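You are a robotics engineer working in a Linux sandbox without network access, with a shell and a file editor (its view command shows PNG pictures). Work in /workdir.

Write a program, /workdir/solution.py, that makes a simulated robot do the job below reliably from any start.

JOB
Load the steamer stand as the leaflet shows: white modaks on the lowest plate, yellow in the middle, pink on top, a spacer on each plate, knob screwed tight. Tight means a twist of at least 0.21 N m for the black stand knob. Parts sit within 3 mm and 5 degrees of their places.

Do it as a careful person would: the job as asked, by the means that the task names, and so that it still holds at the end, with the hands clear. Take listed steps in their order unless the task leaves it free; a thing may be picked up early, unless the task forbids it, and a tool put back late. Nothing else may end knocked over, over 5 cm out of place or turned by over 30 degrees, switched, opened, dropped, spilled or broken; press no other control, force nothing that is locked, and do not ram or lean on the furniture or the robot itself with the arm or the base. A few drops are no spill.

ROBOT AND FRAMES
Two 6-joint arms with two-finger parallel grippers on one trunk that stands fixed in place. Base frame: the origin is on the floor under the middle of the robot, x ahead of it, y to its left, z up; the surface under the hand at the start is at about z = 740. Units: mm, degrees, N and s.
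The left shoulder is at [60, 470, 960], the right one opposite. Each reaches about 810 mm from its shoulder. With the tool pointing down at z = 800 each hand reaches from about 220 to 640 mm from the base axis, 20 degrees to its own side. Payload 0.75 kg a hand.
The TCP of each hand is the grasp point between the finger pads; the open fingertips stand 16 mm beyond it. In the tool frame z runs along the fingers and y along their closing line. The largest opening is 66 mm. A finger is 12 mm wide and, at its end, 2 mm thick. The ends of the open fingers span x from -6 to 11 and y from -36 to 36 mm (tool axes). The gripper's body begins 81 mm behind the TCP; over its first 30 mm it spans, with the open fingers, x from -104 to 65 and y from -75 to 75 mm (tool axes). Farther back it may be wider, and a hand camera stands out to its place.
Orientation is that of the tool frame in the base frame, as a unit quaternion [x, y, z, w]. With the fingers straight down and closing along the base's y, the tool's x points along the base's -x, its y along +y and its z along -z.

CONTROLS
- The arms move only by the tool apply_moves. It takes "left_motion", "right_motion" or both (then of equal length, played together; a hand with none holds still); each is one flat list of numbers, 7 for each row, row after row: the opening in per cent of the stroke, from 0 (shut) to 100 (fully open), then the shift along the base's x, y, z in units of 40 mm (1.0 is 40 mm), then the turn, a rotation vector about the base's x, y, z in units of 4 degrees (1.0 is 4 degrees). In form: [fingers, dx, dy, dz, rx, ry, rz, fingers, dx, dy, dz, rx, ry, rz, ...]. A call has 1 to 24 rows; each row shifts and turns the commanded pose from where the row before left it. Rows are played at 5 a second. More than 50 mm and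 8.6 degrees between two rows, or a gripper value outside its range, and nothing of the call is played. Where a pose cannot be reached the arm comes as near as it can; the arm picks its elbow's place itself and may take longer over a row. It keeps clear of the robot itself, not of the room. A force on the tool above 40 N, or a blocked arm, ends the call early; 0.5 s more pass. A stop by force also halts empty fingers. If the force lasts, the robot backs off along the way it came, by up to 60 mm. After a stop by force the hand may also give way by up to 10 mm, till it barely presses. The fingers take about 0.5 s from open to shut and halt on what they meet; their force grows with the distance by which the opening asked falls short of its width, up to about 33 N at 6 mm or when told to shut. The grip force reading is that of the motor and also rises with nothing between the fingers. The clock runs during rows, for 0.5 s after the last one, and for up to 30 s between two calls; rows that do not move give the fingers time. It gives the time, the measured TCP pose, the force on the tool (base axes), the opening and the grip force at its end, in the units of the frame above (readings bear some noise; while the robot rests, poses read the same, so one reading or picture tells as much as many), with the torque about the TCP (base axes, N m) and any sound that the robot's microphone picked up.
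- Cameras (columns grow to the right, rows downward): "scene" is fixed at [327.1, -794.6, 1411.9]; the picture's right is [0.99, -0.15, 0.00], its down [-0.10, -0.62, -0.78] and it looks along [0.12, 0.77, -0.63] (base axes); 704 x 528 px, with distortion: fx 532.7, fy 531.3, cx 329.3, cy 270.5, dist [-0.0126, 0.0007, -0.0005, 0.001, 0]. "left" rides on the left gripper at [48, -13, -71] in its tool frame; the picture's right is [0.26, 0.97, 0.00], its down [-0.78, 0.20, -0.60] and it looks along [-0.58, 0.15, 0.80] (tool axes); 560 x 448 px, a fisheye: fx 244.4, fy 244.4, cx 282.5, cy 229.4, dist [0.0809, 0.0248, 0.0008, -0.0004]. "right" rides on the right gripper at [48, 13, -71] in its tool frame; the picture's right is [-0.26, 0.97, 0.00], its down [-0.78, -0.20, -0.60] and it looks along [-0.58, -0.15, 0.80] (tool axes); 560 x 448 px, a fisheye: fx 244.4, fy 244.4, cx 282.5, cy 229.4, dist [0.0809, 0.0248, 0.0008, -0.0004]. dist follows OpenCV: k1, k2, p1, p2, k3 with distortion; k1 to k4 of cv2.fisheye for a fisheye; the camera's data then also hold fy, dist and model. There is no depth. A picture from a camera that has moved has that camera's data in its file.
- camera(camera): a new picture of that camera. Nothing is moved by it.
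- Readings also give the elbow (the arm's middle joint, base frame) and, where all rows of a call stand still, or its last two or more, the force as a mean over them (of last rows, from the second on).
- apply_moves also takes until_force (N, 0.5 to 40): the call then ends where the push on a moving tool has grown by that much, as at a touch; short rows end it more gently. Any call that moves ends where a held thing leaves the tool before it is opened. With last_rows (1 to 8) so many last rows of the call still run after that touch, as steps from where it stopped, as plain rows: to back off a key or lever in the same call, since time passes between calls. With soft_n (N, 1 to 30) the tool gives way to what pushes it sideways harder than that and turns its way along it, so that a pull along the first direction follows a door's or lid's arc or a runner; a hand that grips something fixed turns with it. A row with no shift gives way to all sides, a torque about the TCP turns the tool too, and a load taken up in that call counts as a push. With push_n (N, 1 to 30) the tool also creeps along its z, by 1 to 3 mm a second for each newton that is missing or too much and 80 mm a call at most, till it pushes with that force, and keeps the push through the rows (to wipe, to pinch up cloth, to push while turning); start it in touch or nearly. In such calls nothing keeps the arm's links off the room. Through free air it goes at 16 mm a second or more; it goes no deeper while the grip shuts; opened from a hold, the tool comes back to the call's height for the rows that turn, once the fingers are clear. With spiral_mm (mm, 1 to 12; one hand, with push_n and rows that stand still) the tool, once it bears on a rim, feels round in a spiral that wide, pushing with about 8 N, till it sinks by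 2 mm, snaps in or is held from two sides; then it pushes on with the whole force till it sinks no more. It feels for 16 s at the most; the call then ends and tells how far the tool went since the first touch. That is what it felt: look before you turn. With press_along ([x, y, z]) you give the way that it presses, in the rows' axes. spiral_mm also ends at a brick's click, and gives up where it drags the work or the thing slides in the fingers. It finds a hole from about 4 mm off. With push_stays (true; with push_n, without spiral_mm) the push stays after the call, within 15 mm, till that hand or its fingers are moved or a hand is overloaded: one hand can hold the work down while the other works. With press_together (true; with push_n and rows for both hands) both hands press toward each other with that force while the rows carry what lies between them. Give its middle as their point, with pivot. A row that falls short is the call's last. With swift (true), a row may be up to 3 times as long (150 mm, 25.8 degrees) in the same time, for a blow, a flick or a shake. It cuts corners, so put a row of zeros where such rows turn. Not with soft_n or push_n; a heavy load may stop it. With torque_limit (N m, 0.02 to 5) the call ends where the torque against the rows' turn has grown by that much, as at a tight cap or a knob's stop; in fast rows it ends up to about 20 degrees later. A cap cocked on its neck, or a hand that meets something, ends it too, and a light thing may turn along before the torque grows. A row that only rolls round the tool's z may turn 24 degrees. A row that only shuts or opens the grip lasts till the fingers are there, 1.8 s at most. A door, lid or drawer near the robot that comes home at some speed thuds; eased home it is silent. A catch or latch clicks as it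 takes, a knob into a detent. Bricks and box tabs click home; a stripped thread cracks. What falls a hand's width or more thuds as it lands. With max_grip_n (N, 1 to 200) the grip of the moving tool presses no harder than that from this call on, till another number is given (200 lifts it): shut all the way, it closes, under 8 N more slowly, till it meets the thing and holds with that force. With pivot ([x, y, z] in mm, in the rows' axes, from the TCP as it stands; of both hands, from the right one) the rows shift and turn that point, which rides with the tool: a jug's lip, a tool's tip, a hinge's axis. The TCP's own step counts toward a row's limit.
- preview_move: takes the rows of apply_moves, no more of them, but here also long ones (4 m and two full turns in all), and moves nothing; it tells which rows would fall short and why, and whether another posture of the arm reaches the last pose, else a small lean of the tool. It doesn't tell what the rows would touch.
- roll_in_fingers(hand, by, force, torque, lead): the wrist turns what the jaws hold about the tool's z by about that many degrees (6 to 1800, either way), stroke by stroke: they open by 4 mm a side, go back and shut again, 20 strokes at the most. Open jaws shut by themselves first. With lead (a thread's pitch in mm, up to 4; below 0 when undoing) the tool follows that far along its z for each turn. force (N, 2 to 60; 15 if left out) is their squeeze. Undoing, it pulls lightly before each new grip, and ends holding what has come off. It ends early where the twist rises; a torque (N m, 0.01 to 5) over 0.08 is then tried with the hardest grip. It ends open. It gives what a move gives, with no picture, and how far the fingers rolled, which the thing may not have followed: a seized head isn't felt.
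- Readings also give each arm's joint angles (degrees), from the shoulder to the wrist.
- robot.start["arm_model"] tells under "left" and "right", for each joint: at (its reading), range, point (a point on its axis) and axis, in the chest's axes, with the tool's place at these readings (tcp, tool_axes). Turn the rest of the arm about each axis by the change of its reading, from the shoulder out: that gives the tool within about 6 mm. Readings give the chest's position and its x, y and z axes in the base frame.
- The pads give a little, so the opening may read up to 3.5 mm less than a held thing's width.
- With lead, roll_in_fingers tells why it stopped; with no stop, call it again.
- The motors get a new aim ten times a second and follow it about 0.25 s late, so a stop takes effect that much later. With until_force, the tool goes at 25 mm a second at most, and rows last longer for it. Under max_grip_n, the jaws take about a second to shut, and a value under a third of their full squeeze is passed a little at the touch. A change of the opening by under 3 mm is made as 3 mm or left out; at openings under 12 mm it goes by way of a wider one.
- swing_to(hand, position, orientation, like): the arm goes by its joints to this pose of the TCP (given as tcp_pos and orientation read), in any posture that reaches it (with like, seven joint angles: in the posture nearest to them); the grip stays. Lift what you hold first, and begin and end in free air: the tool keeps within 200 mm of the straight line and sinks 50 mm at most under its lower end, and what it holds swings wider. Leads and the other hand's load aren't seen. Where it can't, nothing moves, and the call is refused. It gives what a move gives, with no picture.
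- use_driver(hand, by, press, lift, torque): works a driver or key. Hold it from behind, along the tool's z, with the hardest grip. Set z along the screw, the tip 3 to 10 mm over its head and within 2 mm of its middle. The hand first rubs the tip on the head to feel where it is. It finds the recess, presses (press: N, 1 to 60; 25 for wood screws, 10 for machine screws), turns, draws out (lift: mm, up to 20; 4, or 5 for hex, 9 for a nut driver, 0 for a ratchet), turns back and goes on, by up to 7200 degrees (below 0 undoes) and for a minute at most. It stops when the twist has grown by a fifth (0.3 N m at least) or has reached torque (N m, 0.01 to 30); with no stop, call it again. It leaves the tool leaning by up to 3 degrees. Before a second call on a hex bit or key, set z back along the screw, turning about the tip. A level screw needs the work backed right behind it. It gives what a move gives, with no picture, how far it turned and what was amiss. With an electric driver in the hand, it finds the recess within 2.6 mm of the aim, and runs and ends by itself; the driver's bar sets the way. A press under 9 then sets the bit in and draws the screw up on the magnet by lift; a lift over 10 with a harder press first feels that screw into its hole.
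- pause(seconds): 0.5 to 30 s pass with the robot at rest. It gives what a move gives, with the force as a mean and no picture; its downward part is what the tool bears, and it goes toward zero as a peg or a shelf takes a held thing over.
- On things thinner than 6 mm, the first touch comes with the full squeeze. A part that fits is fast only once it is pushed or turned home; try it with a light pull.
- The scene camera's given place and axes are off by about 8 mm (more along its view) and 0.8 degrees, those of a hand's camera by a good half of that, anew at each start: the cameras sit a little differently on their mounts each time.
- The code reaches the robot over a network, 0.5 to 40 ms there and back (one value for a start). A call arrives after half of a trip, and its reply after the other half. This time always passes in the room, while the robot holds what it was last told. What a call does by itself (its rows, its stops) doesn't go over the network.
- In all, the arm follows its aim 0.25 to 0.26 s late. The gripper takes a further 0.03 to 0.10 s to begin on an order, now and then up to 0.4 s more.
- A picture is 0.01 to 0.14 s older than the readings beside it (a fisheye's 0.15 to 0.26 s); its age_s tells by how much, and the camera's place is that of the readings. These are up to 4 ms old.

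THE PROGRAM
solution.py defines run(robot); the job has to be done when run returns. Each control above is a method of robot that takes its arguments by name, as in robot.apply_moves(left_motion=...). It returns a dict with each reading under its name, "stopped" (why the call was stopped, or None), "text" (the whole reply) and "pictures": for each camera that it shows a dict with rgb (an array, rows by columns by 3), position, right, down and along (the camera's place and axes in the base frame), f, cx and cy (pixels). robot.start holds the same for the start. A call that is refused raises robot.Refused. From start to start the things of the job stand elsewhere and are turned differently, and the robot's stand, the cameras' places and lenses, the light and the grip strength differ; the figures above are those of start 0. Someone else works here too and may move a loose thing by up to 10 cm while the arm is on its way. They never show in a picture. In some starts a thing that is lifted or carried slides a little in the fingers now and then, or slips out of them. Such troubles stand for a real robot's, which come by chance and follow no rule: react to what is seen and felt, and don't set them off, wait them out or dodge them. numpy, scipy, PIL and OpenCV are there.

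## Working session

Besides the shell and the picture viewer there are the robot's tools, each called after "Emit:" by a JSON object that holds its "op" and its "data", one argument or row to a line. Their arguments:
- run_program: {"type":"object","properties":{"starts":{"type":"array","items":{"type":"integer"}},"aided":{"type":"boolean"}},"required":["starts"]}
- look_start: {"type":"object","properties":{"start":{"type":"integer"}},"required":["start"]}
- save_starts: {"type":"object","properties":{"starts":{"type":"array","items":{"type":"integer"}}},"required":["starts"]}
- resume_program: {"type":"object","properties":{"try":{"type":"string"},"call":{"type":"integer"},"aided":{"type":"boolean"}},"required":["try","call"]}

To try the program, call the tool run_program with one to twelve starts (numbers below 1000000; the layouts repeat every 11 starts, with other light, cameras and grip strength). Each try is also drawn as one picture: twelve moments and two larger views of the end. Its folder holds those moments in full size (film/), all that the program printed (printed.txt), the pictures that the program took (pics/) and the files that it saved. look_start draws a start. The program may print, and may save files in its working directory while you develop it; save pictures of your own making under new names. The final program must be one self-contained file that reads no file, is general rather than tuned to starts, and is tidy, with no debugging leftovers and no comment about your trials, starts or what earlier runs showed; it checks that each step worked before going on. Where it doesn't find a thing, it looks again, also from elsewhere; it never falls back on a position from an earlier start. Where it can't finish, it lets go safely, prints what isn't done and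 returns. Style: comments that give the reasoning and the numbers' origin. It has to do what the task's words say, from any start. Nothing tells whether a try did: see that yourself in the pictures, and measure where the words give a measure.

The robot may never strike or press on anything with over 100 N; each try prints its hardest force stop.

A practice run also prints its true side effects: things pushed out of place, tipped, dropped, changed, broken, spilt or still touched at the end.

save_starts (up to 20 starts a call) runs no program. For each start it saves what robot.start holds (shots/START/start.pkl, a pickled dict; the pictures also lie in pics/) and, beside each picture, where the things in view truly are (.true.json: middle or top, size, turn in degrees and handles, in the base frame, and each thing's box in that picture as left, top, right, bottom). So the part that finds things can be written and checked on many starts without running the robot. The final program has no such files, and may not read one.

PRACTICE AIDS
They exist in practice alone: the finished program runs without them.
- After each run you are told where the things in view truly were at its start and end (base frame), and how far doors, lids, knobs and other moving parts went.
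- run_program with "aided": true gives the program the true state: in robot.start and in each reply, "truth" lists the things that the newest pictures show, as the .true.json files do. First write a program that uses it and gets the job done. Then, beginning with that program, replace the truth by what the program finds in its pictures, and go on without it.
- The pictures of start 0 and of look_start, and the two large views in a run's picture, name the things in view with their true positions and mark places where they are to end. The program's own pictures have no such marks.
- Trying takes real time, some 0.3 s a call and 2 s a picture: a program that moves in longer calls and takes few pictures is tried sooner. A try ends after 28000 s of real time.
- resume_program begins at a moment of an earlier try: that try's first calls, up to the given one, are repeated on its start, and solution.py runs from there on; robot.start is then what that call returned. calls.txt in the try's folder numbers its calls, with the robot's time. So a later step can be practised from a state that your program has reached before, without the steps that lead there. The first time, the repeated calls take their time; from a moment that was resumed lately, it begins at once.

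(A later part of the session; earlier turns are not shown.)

View /workdir/v/leaf.png

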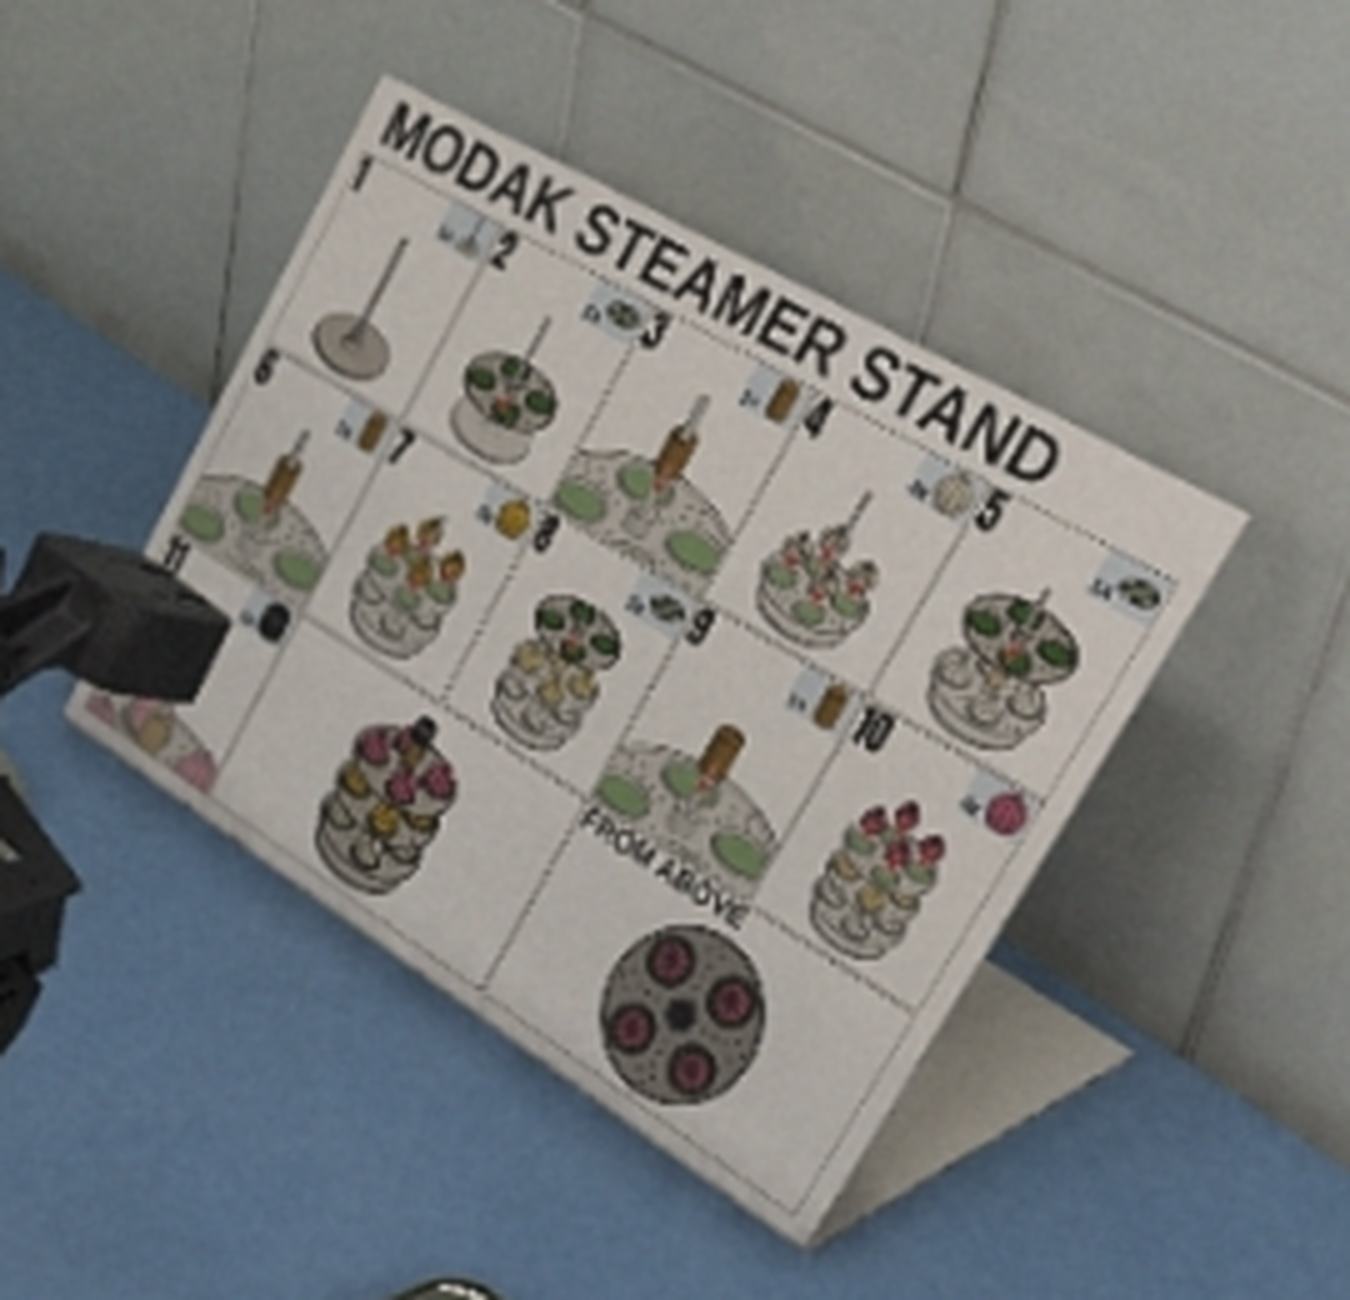

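Emit:
{"op": "look_start", "data": {
  "start": 6
}}

```text
clock: 0.0
left_tcp_pos: [345.1, 72.6, 985.6]
left_orientation: [0.002, 1.0, 0.009, -0.005]
left_contact_force: [-0.2, 1.0, -0.1]
left_moment: [-0.02, 0.0, 0.02]
left_opening: 66.1
left_gripper_force: 0.0
left_joint angles: [54.4, 28.0, 0.0, 64.2, -0.1, 89.0, 54.1]
left_elbow: [173.0, 312.9, 1197.0]
right_tcp_pos: [254.5, -775.3, 1007.2]
right_orientation: [0.001, 1.0, 0.011, -0.008]
right_contact_force: [0.0, 0.4, 0.4]
right_moment: [0.01, -0.05, 0.0]
right_opening: 66.1
right_gripper_force: 0.1
right_joint angles: [-57.4, 2.3, 0.0, 97.4, -0.2, 81.9, -57.3]
right_elbow: [99.0, -529.8, 1257.1]
chest position: [-0.0, -0.0, 960.0]
chest axes: [[1.0, 0.0, 0.0], [0.0, 1.0, 0.0], [0.0, 0.0, 1.0]]
pictures: runs/002_start6/pics/000_scene.png, runs/002_start6/pics/000_right.png, runs/002_start6/pics/000_left.png
```

View /workdir/runs/002_start6/pics/000_scene.png

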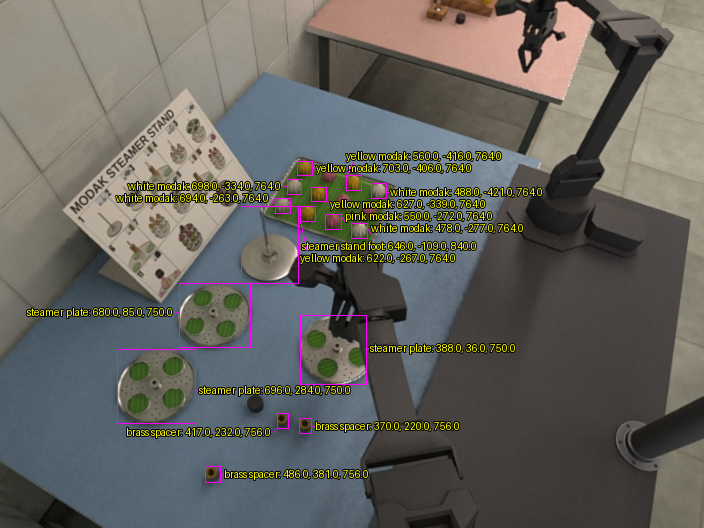

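View /workdir/runs/002_start6/pics/000_left.png

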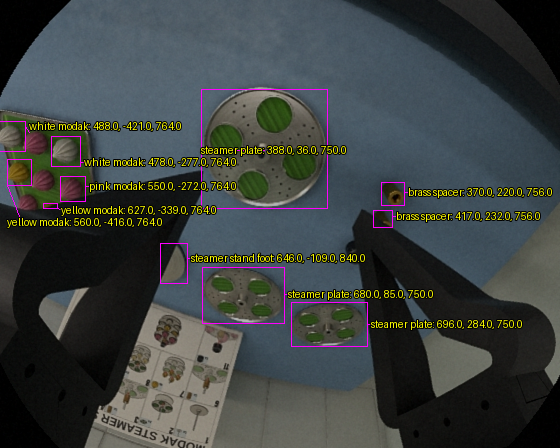

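```bash
mkdir -p /workdir/dev && cd /workdir/dev && cat > xlib.py <<'EOF'
import numpy as np, pickle, json, time
from scipy.spatial.transform import Rotation as Rot
np.set_printoptions(precision=2, suppress=True, linewidth=160)

def tool_R(yaw, tilt=0.0):
    """fingers down, leaning by tilt so that they point toward heading yaw"""
    return (Rot.from_euler('z', yaw, degrees=True) * Rot.from_euler('y', 180 - tilt, degrees=True)).as_matrix()

class X:
    def __init__(s, robot):
        s.r = robot; s.last = robot.start; s.grip = {'left': 100, 'right': 100}; s.log = []
        s.n = 0
    def pose(s, h):
        return np.array(s.last[h + '_tcp_pos'], float), Rot.from_quat(s.last[h + '_orientation']).as_matrix()
    def note(s, tag, rep):
        s.last = rep if 'left_tcp_pos' in rep else s.last
        s.log.append((tag, rep)); return rep
    def rel(s, h, d=(0,0,0), rv=(0,0,0), step=30, hold=0, **kw):
        d = np.array(d, float); rv = np.array(rv, float)
        n = max(1, int(np.ceil(max(np.linalg.norm(d) / step, np.linalg.norm(rv) / 7.5))))
        rows = [[s.grip[h], *(d / n / 40), *(rv / n / 4)]] * n + [[s.grip[h], 0, 0, 0, 0, 0, 0]] * hold
        for i in range(0, len(rows), 24):
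            t = time.time()
            rep = s.r.apply_moves(**{h + '_motion': [float(v) for r in rows[i:i + 24] for v in r]}, **kw)
            s.note('move', rep)
            if rep['stopped']: print('  stopped', rep['stopped']); break
        return rep
    def goto(s, h, p, R, **kw):
        p0, R0 = s.pose(h)
        rep = s.rel(h, np.array(p) - p0, Rot.from_matrix(R @ R0.T).as_rotvec(degrees=True), **kw)
        p1, R1 = s.pose(h)
        print('goto', h, np.array(p, float), 'err', p1 - p, Rot.from_matrix(R1 @ R.T).as_rotvec(degrees=True), 'F', rep[h + '_contact_force'], 'clock', rep['clock'])
        return rep
    def cam(s, c, tag='cam'):
        rep = s.r.camera(camera=c); s.log.append((tag, dict(rep, _state={k: v for k, v in s.last.items() if k not in ('pictures', 'text')}))); return rep
    def save(s):
        pickle.dump(s.log, open('log.pkl', 'wb'))
EOF
cat > e1.py <<'EOF'
def run(robot):
    x = X(robot)
    t=time.time()
    rep = x.rel('left', (0,0,0), hold=1); print(time.time()-t)
    print(rep['text']); print(rep.keys(), list(rep['pictures']))
    rep = x.cam('left'); print(rep['text'], rep.keys())
    rep = x.rel('left', (40,0,0)); print(rep['text'])
    rep = x.rel('left', (0,0,0)); print(rep['left_tcp_pos'])
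    rep = x.rel('left', (-40,0,0)); print(rep['left_tcp_pos'])
    rep = x.rel('left', (2,0,0)); print(rep['left_tcp_pos'])
    rep = x.rel('left', (2,0,0)); print(rep['left_tcp_pos'])
    rep = x.rel('left', (2,0,0)); print(rep['left_tcp_pos'])
    x.goto('right', (300,-450,1000), tool_R(0)); x.cam('scene')
    x.goto('left', (435,147,900), tool_R(-40)); x.cam('left')
    x.goto('left', (435,147,820), tool_R(-40)); x.cam('left')
    x.goto('left', (435,147,790), tool_R(-40)); x.cam('left')
    x.goto('left', (380,190,810), tool_R(-40,35)); x.cam('left'); x.cam('scene')
    x.goto('left', (380,190,900), tool_R(-40,0))
    x.goto('left', (369,281,830), tool_R(-30,0)); x.cam('left')
    x.goto('left', (369,281,800), tool_R(-30,0)); x.cam('left')
    x.goto('left', (500,340,820), tool_R(-15,20)); x.cam('left')
    x.goto('left', (350,300,1000), tool_R(-15,0))
    x.goto('right', (480,-150,1000), tool_R(40,20)); x.cam('right')
    x.goto('right', (500,-110,900), tool_R(40,45)); x.cam('right'); x.cam('scene')
    x.goto('right', (480,-150,1000), tool_R(40,20))
    x.goto('right', (700,-200,980), tool_R(20,35)); x.cam('right')
    x.goto('right', (500,-300,980), tool_R(20,0))
    x.goto('right', (504,-326,830), tool_R(20,0)); x.cam('right')
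    x.save()
EOF
cat xlib.py e1.py > ../solution.py
```

```text
(no output)
```

Emit:
{"op": "run_program", "data": {
  "starts": [0],
  "aided": true
}}

```text
start 0: the program ran to its end; ended at 33 s after 38 calls; force stops 0; side effects: none; picture: runs/003_start0/film.png
truly, at the start (base frame, mm): steamer stand foot middle [551.0, -63.0, 840.0], turned -96.0 degrees; steamer plate middle [435.0, 147.0, 750.0], turned -78.0 degrees; brass spacer middle [369.0, 281.0, 756.0], turned -13.0 degrees; white modak middle [387.0, -437.0, 764.0], turned 1.0 degrees; white modak middle [345.0, -300.0, 764.0], turned -73.0 degrees; white modak middle [551.0, -236.0, 764.0], turned -100.0 degrees; white modak middle [573.0, -305.0, 764.0], turned -63.0 degrees; steamer plate middle [692.0, 129.0, 750.0], turned -85.0 degrees; brass spacer middle [506.0, 394.0, 756.0], turned 106.0 degrees; yellow modak middle [594.0, -374.0, 764.0], turned -26.0 degrees; yellow modak middle [504.0, -326.0, 764.0], turned -174.0 degrees; yellow modak middle [456.0, -416.0, 764.0], turned 112.0 degrees; yellow modak middle [483.0, -257.0, 764.0], turned 149.0 degrees; steamer plate middle [681.0, 376.0, 750.0], turned 145.0 degrees; brass spacer middle [302.0, 220.0, 756.0], turned 136.0 degrees; pink modak middle [414.0, -278.0, 764.0], turned 38.0 degrees
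truly, at the end (base frame, mm): steamer stand foot middle [551.0, -63.0, 840.0], turned -96.0 degrees; steamer plate middle [435.0, 147.0, 750.0], turned -78.0 degrees; brass spacer middle [369.0, 281.0, 756.0], turned -13.0 degrees; white modak middle [387.0, -437.0, 764.0], turned 1.0 degrees; white modak middle [345.0, -300.0, 764.0], turned -73.0 degrees; white modak middle [551.0, -236.0, 764.0], turned -100.0 degrees; white modak middle [573.0, -305.0, 764.0], turned -63.0 degrees; steamer plate middle [692.0, 129.0, 750.0], turned -85.0 degrees; brass spacer middle [506.0, 394.0, 756.0], turned 106.0 degrees; yellow modak middle [594.0, -374.0, 764.0], turned -26.0 degrees; yellow modak middle [504.0, -326.0, 764.0], turned -174.0 degrees; yellow modak middle [456.0, -416.0, 764.0], turned 112.0 degrees; yellow modak middle [483.0, -257.0, 764.0], turned 149.0 degrees; steamer plate middle [681.0, 376.0, 750.0], turned 145.0 degrees; pink modak middle [414.0, -278.0, 764.0], turned 38.0 degrees; pink modak middle [435.0, -347.0, 764.0], turned 75.0 degrees
xt', 'taken', 'truth', 'pictures'])
clock: 1.9
left_tcp_pos: [322.3, 50.5, 1054.8]
left_orientation: [0.001, 1.0, 0.01, -0.006]
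left_contact_force: [-7.9, 11.5, -6.6]
left_moment: [-0.09, 0.01, 0.07]
left_opening: 65.9
left_gripper_force: 0.1
left_joint angles: [58.0, 31.5, 0.0, 45.1, 0.0, 104.8, 57.9]
left_elbow: [170.1, 294.0, 1185.0]
right_tcp_pos: [335.8, -249.4, 1060.5]
right_orientation: [-0.001, 1.0, -0.004, -0.006]
right_contact_force: [2.3, 1.7, 1.3]
right_moment: [-0.03, 0.08, -0.03]
right_opening: 65.9
right_gripper_force: 0.0
right_joint angles: [38.6, -0.6, 0.0, 90.7, 0.0, 90.8, 38.4]
right_elbow: [104.0, -435.0, 1261.0]
left joints allow a turn about the tool's z of: [230.0, -110.0]
chest position: [-0.1, -0.0, 959.9]
chest axes: [[1.0, 0.0, 0.0], [0.0, 1.0, 0.0], [0.0, 0.0, 1.0]]
[322.4, 50.2, 1054.9]
[286.9, 48.8, 1048.6]
[286.7, 49.1, 1048.3]
[286.7, 49.5, 1048.5]
[287.8, 50.1, 1049.5]
goto right [ 300. -450. 1000.] err [-0.3  0.3  1.8] [ 0.34  0.46 -0.11] F [5.4, 1.2, 2.3] clock 7.9
goto left [435. 147. 900.] err [-0.4  2.5  7. ] [-1.27  1.19  0.48] F [-2.3, 1.7, 2.8] clock 10.1
goto left [435. 147. 820.] err [4.2 2.8 2.2] [-0.44 -0.21 -0.35] F [1.4, -1.3, 2.8] clock 11.2
goto left [435. 147. 790.] err [-0.3  0.1  1. ] [ 0.04  0.11 -0.24] F [2.0, -1.0, 2.5] clock 12.1
goto left [380. 190. 810.] err [ 3.  -1.9 -8.9] [2.52 3.04 0.68] F [5.6, -4.6, -4.5] clock 13.6
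goto left [380. 190. 900.] err [-5.6 -2.   3.3] [-1.1  -0.33 -0.96] F [-6.2, 5.3, 0.2] clock 15.3
goto left [369. 281. 830.] err [ 3.4 -2.4  0.9] [0.61 0.07 0.09] F [5.9, -4.2, -2.5] clock 16.6
goto left [369. 281. 800.] err [1.3 0.3 5.6] [-0.52 -1.05  0.34] F [0.5, -2.1, 2.6] clock 17.5
goto left [500. 340. 820.] err [-6.6  1.  -6.7] [ 0.38  1.6  -0.5 ] F [-6.2, 1.9, 2.5] clock 19.0
goto left [ 350.  300. 1000.] err [ 5.8  3.3 -6.4] [0.58 0.04 0.64] F [0.8, 1.0, -4.4] clock 21.2
goto right [ 480. -150. 1000.] err [-1.9 -6.1 -6. ] [-0.04  0.66 -0.67] F [-7.0, -6.0, -3.0] clock 24.1
goto right [ 500. -110.  900.] err [4.9 1.9 6.4] [ 0.12 -0.98  0.3 ] F [1.2, 1.3, 3.6] clock 25.6
goto right [ 480. -150. 1000.] err [ -6.9   2.9 -12.3] [-0.62  1.39  0.36] F [-2.5, 0.4, -4.2] clock 26.9
goto right [ 700. -200.  980.] err [-8.5  4.3 -2.9] [-0.73  0.69  1.07] F [-6.1, -2.9, -1.8] clock 29.1
goto right [ 500. -300.  980.] err [5.5 3.5 5.7] [ 0.01 -0.7  -0.55] F [11.6, 4.3, 1.5] clock 31.3
goto right [ 504. -326.  830.] err [-1.5 -3.  13.6] [ 0.65 -1.05  0.04] F [1.4, 0.4, 3.3] clock 33.0
```

```bash
cd /workdir/runs/003_start0; ls . pics film; head -c 3500 printed.txt; cat calls.txt | cut -c1-200
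```

```text
.:
calls.txt
film
film.png
log.pkl
pics
printed.txt
solution.py

film:
00_0s.png
01_6s.png
02_8s.png
03_8s.png
04_14s.png
05_14s.png
06_19s.png
07_24s.png
08_26s.png
09_26s.png
10_31s.png
11_33s.png

pics:
000_left.json
000_left.png
000_right.json
000_right.png
000_scene.json
000_scene.png
002_left.json
002_left.png
011_scene.json
011_scene.png
013_left.json
013_left.png
015_left.json
015_left.png
017_left.json
017_left.png
020_left.json
020_left.png
021_scene.json
021_scene.png
024_left.json
024_left.png
026_left.json
026_left.png
029_left.json
029_left.png
033_right.json
033_right.png
035_right.json
035_right.png
036_scene.json
036_scene.png
039_right.json
039_right.png
043_right.json
043_right.png
0.5288572311401367
clock: 0.9
left_tcp_pos: [284.8, 51.2, 1053.3]
left_orientation: [0.002, 1.0, 0.01, -0.005]
left_contact_force: [0.9, 0.3, 0.9]
left_mean force: [0.55, -0.54, 0.5]
left_moment: [-0.01, 0.05, -0.04]
left_opening: 65.9
left_gripper_force: 0.2
left_joint angles: [61.8, 25.8, 0.0, 54.8, 0.0, 100.7, 61.5]
left_elbow: [147.1, 308.0, 1203.9]
right_tcp_pos: [335.8, -249.4, 1060.5]
right_orientation: [-0.001, 1.0, -0.004, -0.006]
right_contact_force: [2.4, 1.5, 1.2]
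right_mean force: [1.5, 1.11, 1.54]
right_moment: [-0.02, 0.09, 0.02]
right_opening: 65.9
right_gripper_force: 0.0
right_joint angles: [38.6, -0.6, 0.0, 90.7, 0.0, 90.8, 38.4]
right_elbow: [104.0, -435.0, 1261.0]
left joints allow a turn about the tool's z of: [230.0, -110.0]
chest position: [-0.1, -0.0, 959.9]
chest axes: [[1.0, 0.0, 0.0], [0.0, 1.0, 0.0], [0.0, 0.0, 1.0]]
dict_keys(['stopped', 'text', 'clock', 'left_tcp_pos', 'left_orientation', 'left_contact_force', 'left_mean force', 'left_moment', 'left_opening', 'left_gripper_force', 'left_joint angles', 'left_elbow', 'right_tcp_pos', 'right_orientation', 'right_contact_force', 'right_mean force', 'right_moment', 'right_opening', 'right_gripper_force', 'right_joint angles', 'right_elbow', "left joints allow a turn about the tool's z of", 'chest position', 'chest axes', 'truth', 'pictures']) []
taken dict_keys(['stopped', 'text', 'taken', 'truth', 'pictures'])
clock: 1.9
left_tcp_pos: [322.3, 50.5, 1054.8]
left_orientation: [0.001, 1.0, 0.01, -0.006]
left_contact_force: [-7.9, 11.5, -6.6]
left_moment: [-0.09, 0.01, 0.07]
left_opening: 65.9
left_gripper_force: 0.1
left_joint angles: [58.0, 31.5, 0.0, 45.1, 0.0, 104.8, 57.9]
left_elbow: [170.1, 294.0, 1185.0]
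right_tcp_pos: [335.8, -249.4, 1060.5]
right_orientation: [-0.001, 1.0, -0.004, -0.006]
right_contact_force: [2.3, 1.7, 1.3]
right_moment: [-0.03, 0.08, -0.03]
right_opening: 65.9
right_gripper_force: 0.0
right_joint angles: [38.6, -0.6, 0.0, 90.7, 0.0, 90.8, 38.4]
right_elbow: [104.0, -435.0, 1261.0]
left joints allow a turn about the tool's z of: [230.0, -110.0]
chest position: [-0.1, -0.0, 959.9]
chest axes: [[1.0, 0.0, 0.0], [0.0, 1.0, 0.0], [0.0, 0.0, 1.0]]
[322.4, 50.2, 1054.9]
[286.9, 48.8, 1048.6]
[286.7, 49.1, 1048.3]
[286.7, 49.5, 1048.5]
[287.8, 50.1, 1049.5]
goto right [ 300. -450. 1000.] err [-0.3  0.3  1.8] [ 0.34  0.46 -0.11] F [5.4, 1.2, 2.3] clock 7.9
goto left [435. 147. 900.] err [-0.4  2.5  7. ] [-1.27  1.19  0.48] F [-2.3, 1.7, 2.8] clock 10.1
goto left [435. 147. 820.] err [4.2 2.8 2.2] [-0.44 -0.21 -0.35] F [1.4, -1.3, 2.8] clock 11.2
goto left [435. 147. 790.] err [-0.3  0.1  1. ] [ 0.04  0.11 -0.24] F [2.0, -1.0, 2.5] clock 12.1
goto left [380. 190. 810.] err [ 3.  -1.9 -8.9] [2.52 3.04 0.68] F [5.6, -4.6, -4.5] clock 13.6
goto left [380. 190. 900.] err [-5.6 -2.   3.3] [-1.1  -0.33 -0.96] F [-6.2, 5.3, 0.2] clock 15.3
goto left [369. 281. 830.] err [ 3.4 -2.4  0.9] [0.61 0.07 0.09] F [5.9, -4.2, -2.5] clock 16.6
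goto left [369. 281. 800.] err [1.3 0.3 5.6] [-0.52 -1.05  0.34] F [0.5, -2.1, 2.6] clock 17.5
goto left [500. 340. 820.] err [-6.6  1.  -6.7] [ 0.38  1.6  -0.5 ] F [-6.2, 1.9, 2.5] clock 19.0
goto left [ 350.  300. 1000.] err [ 5.8  3.3 -6.4] [0.58 0.04 0.64] F [0.8, 1.0, -4.4] clock 21.2
goto right [ 480. -150. 1000.] err [-1.9 -6.1 -6. ] [-0.04  0.66 -0.67] F [-7.0, -6.0, -3.0] clock 24.1
goto right [ 500. -110.  900.] err [4.9 1.9 6.4] [ 0.12 -0.98  0.3 ] F [1.2, 1.3, 3.6] clock 25.6
goto right [ 480. -150. 1000.] err [1 0.9 s apply_moves
2 0.9 s camera
3 1.9 s apply_moves
4 2.6 s apply_moves
5 3.5 s apply_moves
6 4.2 s apply_moves
7 4.9 s apply_moves
8 5.8 s apply_moves
9 7.9 s apply_moves
10 7.9 s camera
11 10.1 s apply_moves
12 10.1 s camera
13 11.2 s apply_moves
14 11.2 s camera
15 12.1 s apply_moves
16 12.1 s camera
17 13.6 s apply_moves
18 13.6 s camera
19 13.7 s camera
20 15.3 s apply_moves
21 16.6 s apply_moves
22 16.6 s camera
23 17.5 s apply_moves
24 17.5 s camera
25 19.0 s apply_moves
26 19.0 s camera
27 21.2 s apply_moves
28 24.1 s apply_moves
29 24.1 s camera
30 25.6 s apply_moves
31 25.6 s camera
32 25.6 s camera
33 26.9 s apply_moves
34 29.1 s apply_moves
35 29.1 s camera
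36 31.3 s apply_moves
37 33.0 s apply_moves
38 33.0 s camera
```

View /workdir/runs/003_start0/film.png

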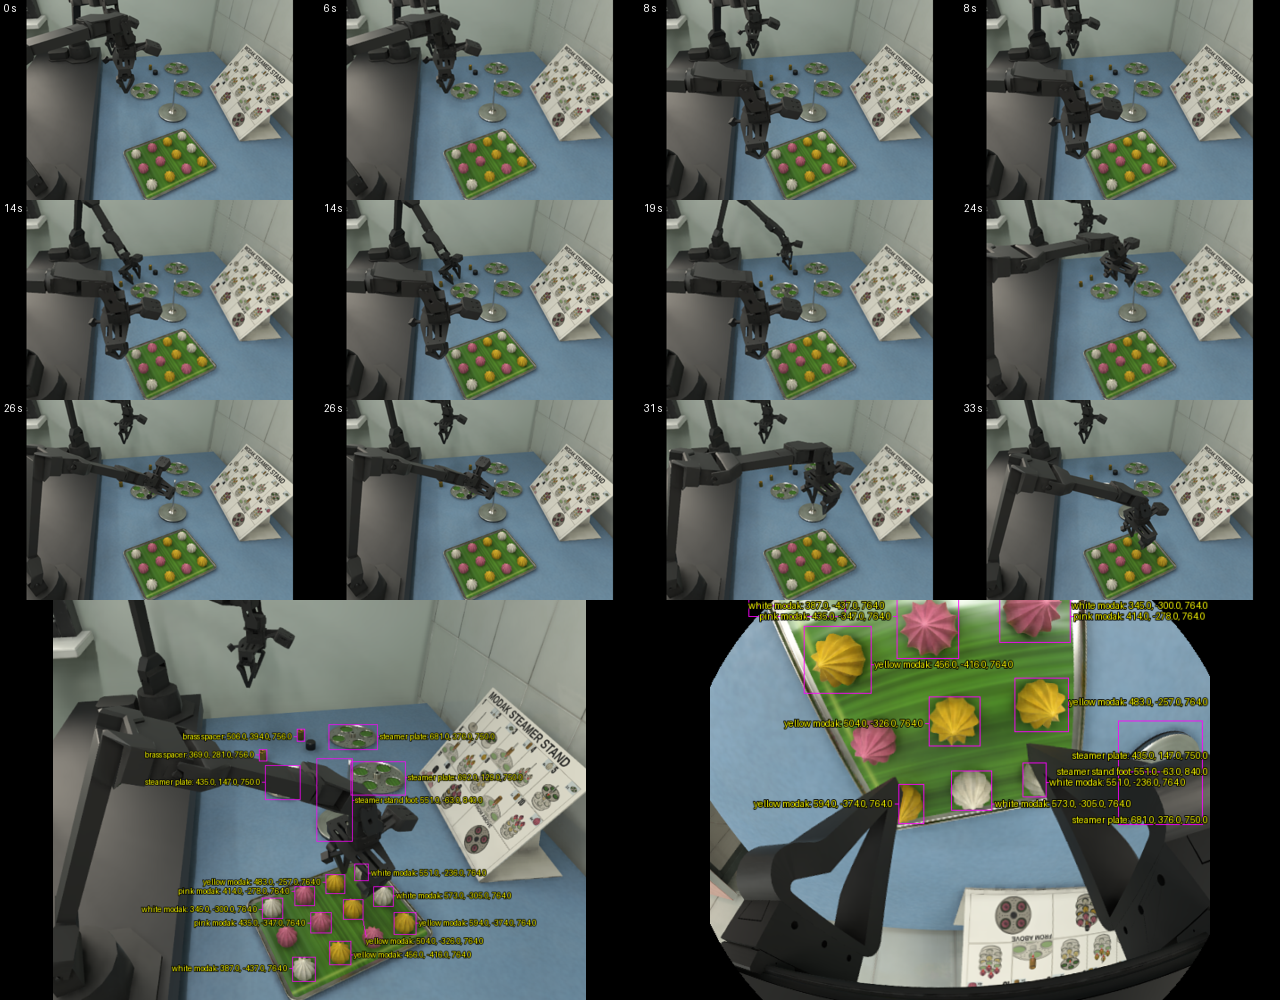

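```bash
cd /workdir; cat > dev/mont.py <<'EOF'
import sys
from PIL import Image, ImageDraw
def mont(files, out, cols=2, scale=1.0, crop=None):
    ims=[]
    for f in files:
        im=Image.open(f).convert('RGB')
        if crop: im=im.crop(crop)
        im=im.resize((int(im.width*scale),int(im.height*scale)),Image.BICUBIC)
        ImageDraw.Draw(im).text((3,3),f.split('/')[-1],fill=(255,255,0))
        ims.append(im)
    w=max(i.width for i in ims); h=max(i.height for i in ims)
    rows=(len(ims)+cols-1)//cols
    M=Image.new('RGB',(w*cols,h*rows))
    for k,im in enumerate(ims): M.paste(im,(k%cols*w,k//cols*h))
    M.save(out)
if __name__=='__main__':
    import argparse
    a=argparse.ArgumentParser(); a.add_argument('out'); a.add_argument('files',nargs='+'); a.add_argument('-c',type=int,default=2); a.add_argument('-s',type=float,default=1); a.add_argument('-r',default=None)
    a=a.parse_args(); mont(a.files,a.out,a.c,a.s,tuple(map(int,a.r.split(','))) if a.r else None)
EOF
P=runs/003_start0/pics; python3 dev/mont.py v/a.png $P/015_left.png $P/017_left.png $P/020_left.png $P/026_left.png -s 1.4;  python3 dev/mont.py v/b.png $P/029_left.png $P/033_right.png $P/035_right.png $P/039_right.png -s 1.4
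```

```text
(no output)
```

View /workdir/v/a.png

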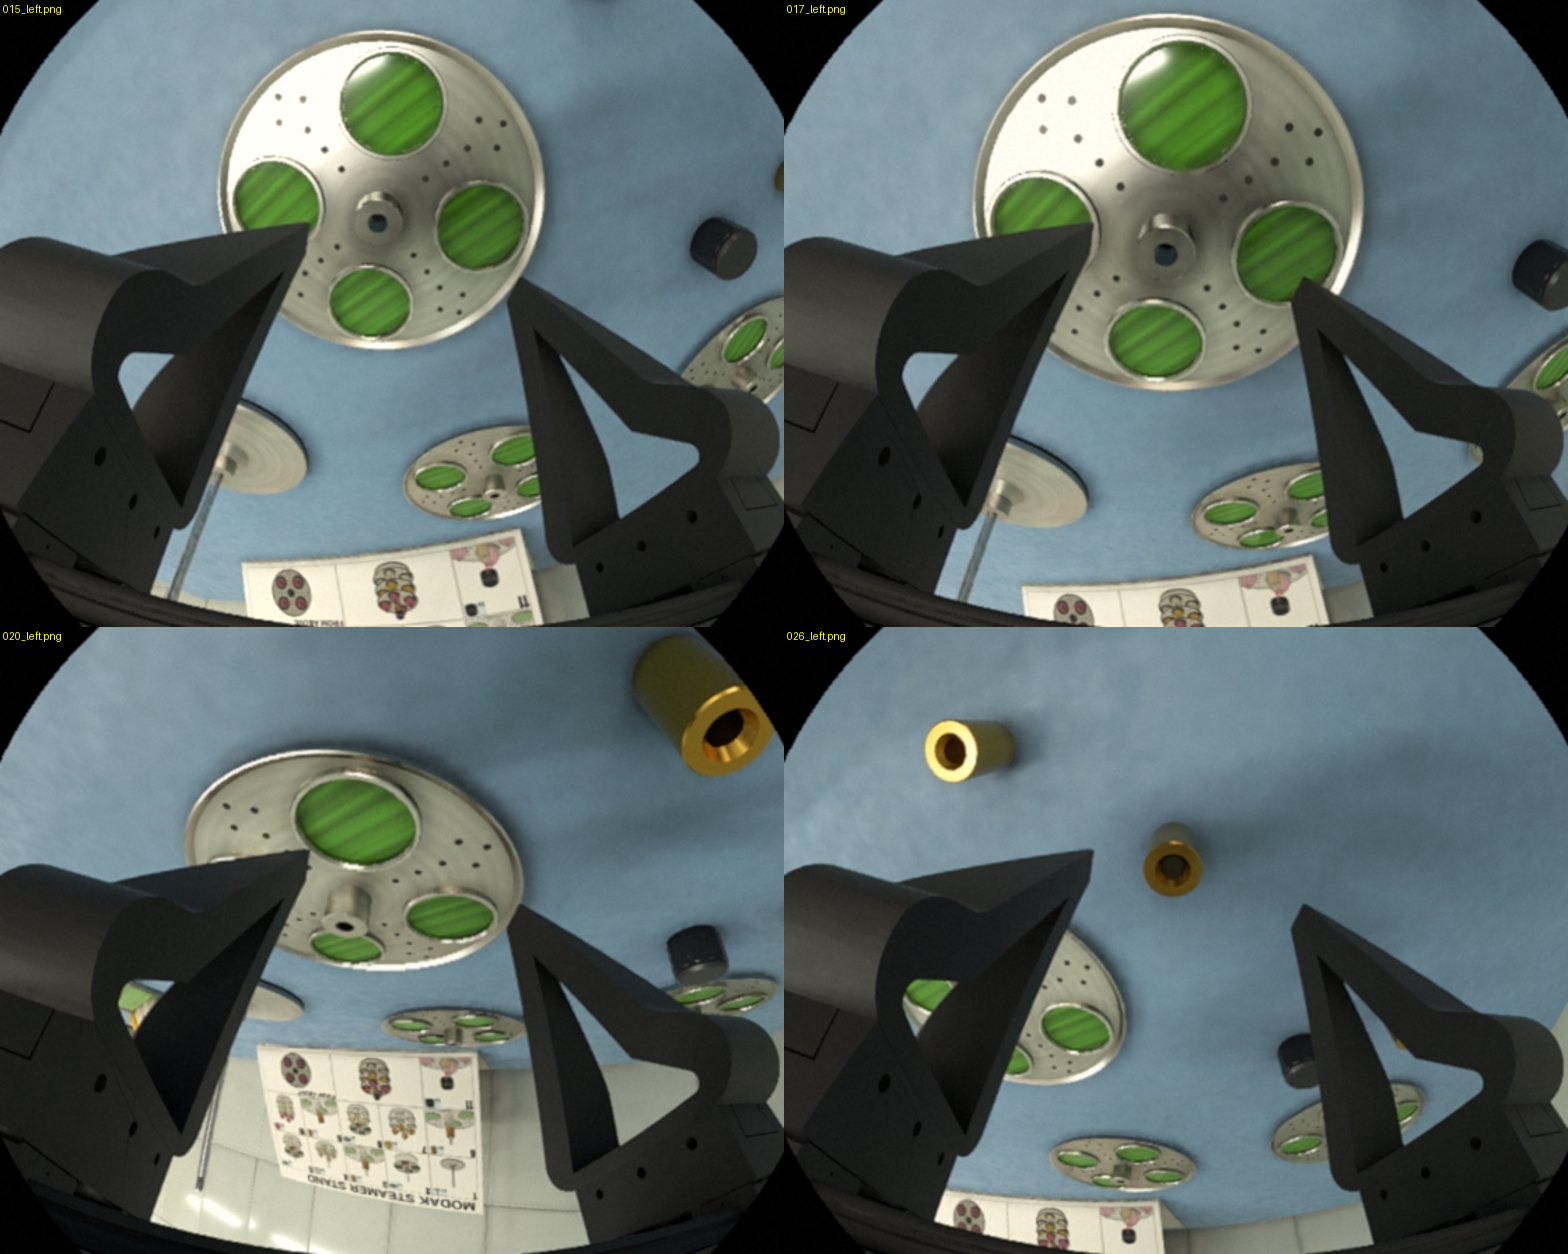

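View /workdir/v/b.png

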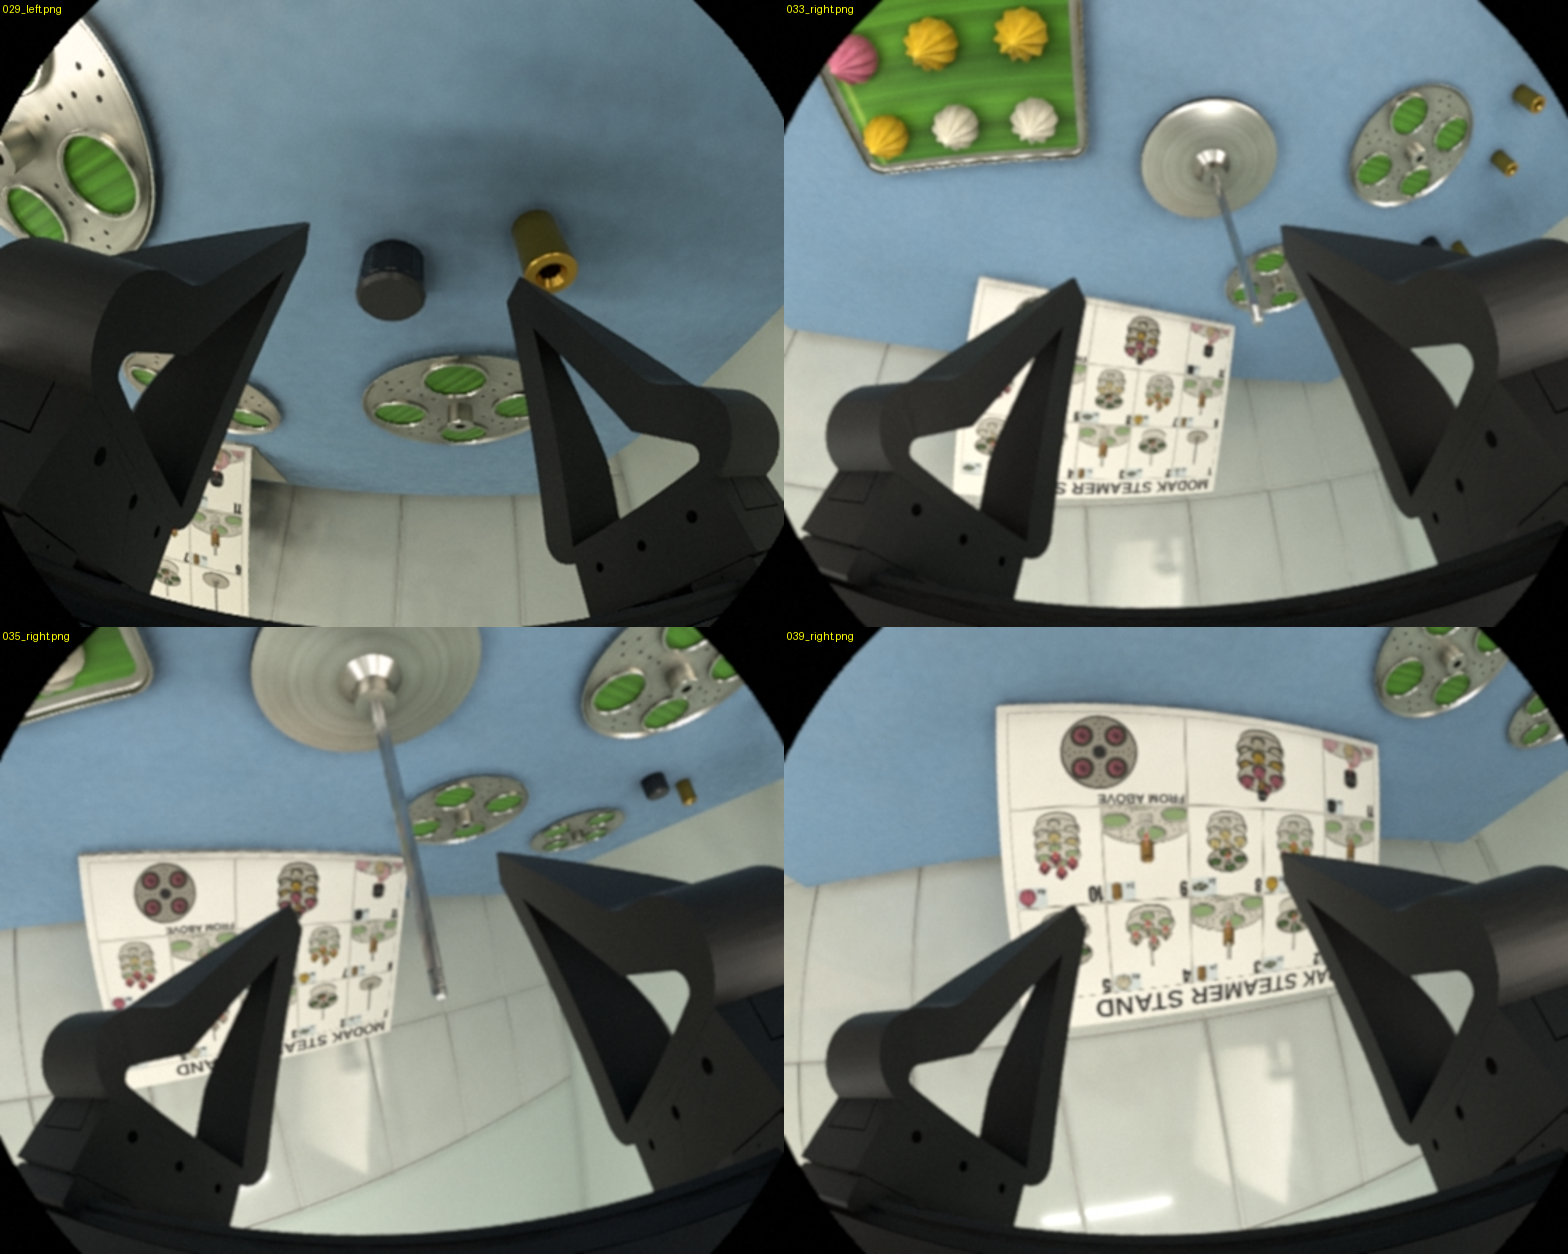

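```bash
cd /workdir/dev && cat > kin.py <<'EOF'
import numpy as np
from scipy.spatial.transform import Rotation as Rot
D = np.pi / 180
SH = {'left': np.array([60., 470, 960]), 'right': np.array([60., -470, 960])}
SG = {'left': np.array([-1, 1, 1, -1, 1, -1.]), 'right': np.ones(6)}
UP = np.array([59.55, 0, 300.]); FORE = 300.; HAND = 199.8
TOOL = np.array([[0, 0, 1], [0, 1, 0], [-1, 0, 0.]])
def rx(a): c, s = np.cos(a * D), np.sin(a * D); return np.array([[1, 0, 0], [0, c, -s], [0, s, c]])
def ry(a): c, s = np.cos(a * D), np.sin(a * D); return np.array([[c, 0, s], [0, 1, 0], [-s, 0, c]])
def rz(a): c, s = np.cos(a * D), np.sin(a * D); return np.array([[c, -s, 0], [s, c, 0], [0, 0, 1]])
def fk(h, q, full=False):
    """q in unmirrored convention"""
    R1 = rz(q[0]); R2 = R1 @ ry(q[1]); e = SH[h] + R2 @ UP
    R3 = R2 @ ry(q[2] - 90); w = e + R3[:, 0] * FORE
    R4 = R3 @ rx(q[3]); R5 = R4 @ ry(q[4]); R6 = R5 @ rx(q[5])
    p = w + R6[:, 0] * HAND
    if full:
        return p, R6 @ TOOL, [SH[h], SH[h], e, w, w, w], [R1[:, 2], R1[:, 1], R1[:, 1], R3[:, 0], R4[:, 1], R5[:, 0]]
    return p, R6 @ TOOL
def ik(h, p, R, near=None):
    w = p - R[:, 2] * HAND - SH[h]
    q1 = np.arctan2(w[1], w[0]) / D; r = np.hypot(w[0], w[1]); d = np.linalg.norm(w); a = np.linalg.norm(UP); o = np.arctan2(UP[0], UP[2]) / D
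    c = (d * d - a * a - FORE ** 2) / (2 * a * FORE)
    if c > 1: return None
    bend = np.arccos(c) / D
    q3 = bend + o
    q2 = np.arctan2(r, w[2]) / D - np.arctan2(FORE * np.sin(bend * D), a + FORE * c) / D - o
    M = (rz(q1) @ ry(q2 + q3 - 90)).T @ R @ TOOL.T
    q5 = np.arccos(np.clip(M[0, 0], -1, 1)) / D
    q4 = np.arctan2(M[1, 0], -M[2, 0]) / D; q6 = np.arctan2(M[0, 1], M[0, 2]) / D
    A = np.array([q1, q2, q3, q4, q5, q6]); B = np.array([q1, q2, q3, (q4 + 360) % 360 - 180, -q5, (q6 + 360) % 360 - 180])
    if near is None: return A if abs(A[3]) <= 90 else B
    return A if np.abs(A - near).sum() < np.abs(B - near).sum() else B
def jac(h, q):
    p, R, P, A = fk(h, q, True)
    return np.array([np.r_[np.cross(a, p - o) * D, a] for o, a in zip(P, A)]).T
def qread(h, rep):
    q0 = np.array(rep[h + '_joint angles'])[[0, 1, 3, 4, 5, 6]] * SG[h]
    p = np.array(rep[h + '_tcp_pos']); R = Rot.from_quat(rep[h + '_orientation']).as_matrix(); e = np.array(rep[h + '_elbow'])
    pp, RR, P, A = fk(h, q0, True); J = jac(h, q0)
    Je = np.zeros((3, 6))
    for k in range(2): Je[:, k] = np.cross(A[k], P[2] - P[k]) * D
    r = np.r_[(p - pp) / .1, Rot.from_matrix(R @ RR.T).as_rotvec(degrees=True) / .05, (e - P[2]) / .1, np.zeros(6)]
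    M = np.vstack([J[:3] / .1, J[3:] / .05, Je / .1, np.eye(6) / .035])
    return q0 + np.linalg.lstsq(M, r, rcond=None)[0]
EOF
python3 - <<'EOF'
import sys; sys.path.insert(0,'/workdir/dev')
from kin import *
import pickle
np.set_printoptions(precision=2, suppress=True, linewidth=160)
log=pickle.load(open('/workdir/runs/003_start0/log.pkl','rb'))
for tag,rep in log[::3]:
    if tag!='move': continue
    for h in ('left','right'):
        q0=np.array(rep[h+'_joint angles'])[[0,1,3,4,5,6]]*SG[h]
        q=qread(h,rep); p,R=fk(h,q)
        Rm=Rot.from_quat(rep[h+'_orientation']).as_matrix()
        print(h,q0,q-q0,p-rep[h+'_tcp_pos'],Rot.from_matrix(R@Rm.T).as_rotvec(degrees=True), np.abs(ik(h,p,R,q)-q).max().round(4))
EOF
cat > e2.py <<'EOF'
class J:
    def __init__(s, robot, h):
        s.r = robot; s.h = h; s.rec = []; s.g = 100
    def swing(s, p, R):
        rep = s.r.swing_to(hand=s.h, position=[float(v) for v in p], orientation=[float(v) for v in Rot.from_matrix(R).as_quat()])
        s.p, s.R = np.array(p, float), R; s.q = ik(s.h, s.p, R, qread(s.h, rep)); s.add(rep, 'swing'); return rep
    def add(s, rep, tag):
        s.last = rep; s.rec.append((tag, s.q.copy(), {k: v for k, v in rep.items() if k not in ('text', 'pictures', 'truth')}))
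    def toq(s, q, n=1, hold=0, tag='q'):
        rows = []
        q0 = s.q
        for i in range(n):
            p, R = fk(s.h, q0 + (q - q0) * (i + 1) / n)
            rows += [s.g, *((p - s.p) / 40), *(Rot.from_matrix(R @ s.R.T).as_rotvec(degrees=True) / 4)]; s.p, s.R = p, R
        rows += [s.g, 0, 0, 0, 0, 0, 0] * hold
        s.q = q.copy()
        rep = s.r.apply_moves(**{s.h + '_motion': [float(v) for v in rows]}); s.add(rep, tag)
        if rep['stopped']: print(rep['stopped'])
        return rep
def run(robot):
    out = {}
    for h, sgn in (('left', 1), ('right', -1)):
        j = J(robot, h)
        for p, yaw, tilt in (((400, 250, 900), -30, 0), ((650, 300, 900), -15, 40)):
            t = time.time()
            rep = j.swing((p[0], p[1] * sgn, p[2]), tool_R(yaw * sgn, tilt)); print(rep['text'] if tilt == 0 and sgn == 1 else '')
            q0 = j.q.copy()
            for a in [4, 4, 3.5, 3, 2.5, 2, 1.5, 1, .5, 0, -.3, -.6, -.9, -1.2, -4, -3, -2, -1, 0, .1, .2, .3, .4, .5, .6, 3, 0, -3, 0]:
                j.toq(q0 + a * np.array([.5, -.5, .5, 1, 1, 1]), n=2)
            print(time.time() - t)
        out[h] = j.rec
    pickle.dump(out, open('fr.pkl', 'wb'))
EOF
cat kin.py xlib.py e2.py > ../solution.py
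```

```text
left [-61.8  25.8  54.8  -0.  100.7 -61.5] [ 0.03 -0.01  0.03  0.01  0.02 -0.01] [ 0.09 -0.1   0.04] [ 0.04  0.06 -0.03] 0.0
right [38.6 -0.6 90.7  0.  90.8 38.4] [ 0.02 -0.04  0.01  0.05 -0.01  0.03] [ 0.07 -0.05  0.02] [-0.04  0.01  0.07] 0.0
left [-58.   31.6  44.9  -0.  104.9 -57.8] [-0.01 -0.01 -0.05  0.05 -0.04 -0.03] [-0.06  0.05 -0.02] [-0.01  0.08 -0.06] 0.0
right [38.6 -0.6 90.7  0.  90.8 38.4] [ 0.01 -0.04  0.02  0.04 -0.01  0.03] [ 0.08 -0.02  0.04] [-0.05  0.02  0.06] 0.0
left [-61.7  26.9  54.   -0.  101.2 -61.3] [ 0.   -0.05  0.04  0.05 -0.03 -0.02] [-0.1   0.01  0.1 ] [-0.    0.02 -0.03] 0.0
right [38.6 -0.6 90.8  0.  90.8 38.4] [ 0.02 -0.04 -0.04  0.02 -0.01  0.04] [ 0.05 -0.09 -0.04] [0.03 0.03 0.07] 0.0
left [-40.1  37.4  80.4  -0.2  61.8   0.3] [ 0.    0.05 -0.02 -0.02 -0.01  0.02] [ 0.06  0.01 -0.04] [0.05 0.03 0.04] 0.0
right [  4.5 -21.  122.7   0.4  78.7   4.3] [ 0.   -0.04  0.01  0.01 -0.02  0.  ] [-0.12 -0.04  0.08] [ 0.02 -0.07  0.  ] 0.0
left [-16.8  23.4 110.6   0.8  27.6  -1.9] [ 0.05 -0.03  0.08  0.    0.   -0.01] [-0.06 -0.08  0.21] [ 0.04  0.01 -0.  ] 0.0
right [  4.5 -21.  122.8   0.4  78.7   4.3] [-0.02 -0.05  0.01 -0.02 -0.02 -0.01] [-0.04  0.04  0.05] [-0.    0.01 -0.01] 0.0
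left [-29.8  -2.2 105.1   0.5  77.5 -15.5] [ 0.03  0.05 -0.02  0.02  0.02 -0.01] [ 0.   -0.03 -0.07] [-0.04 -0.01 -0.02] 0.0
right [36.4 20.1 77.2  1.6 63.3 -3.4] [-0.04  0.02  0.07 -0.02 -0.02  0.01] [-0.02 -0.01  0.15] [-0.01  0.09  0.03] 0.0
left [-29.8  -2.2 105.    0.5  77.6 -15.5] [ 0.01  0.02 -0.1  -0.01 -0.01 -0.05] [ 0.1   0.01 -0.17] [ 0.   0.1 -0.1] 0.0
right [24.1 58.3 17.1 -2.2 70.6  2.8] [-0.03  0.03 -0.04  0.02  0.01  0.05] [ 0.11  0.04 -0.06] [-0.07  0.    0.08] 0.0
left [-29.8  -2.3 104.9   0.5  77.6 -15.6] [-0.05  0.02  0.01 -0.01 -0.08  0.  ] [-0.07  0.05  0.16] [0.05 0.06 0.01] 0.0
right [17.5 29.5 90.1  0.4 59.2 -2.8] [ 0.02 -0.02  0.06  0.01 -0.02  0.03] [-0.04 -0.04  0.17] [0.04 0.02 0.05] 0.0
```

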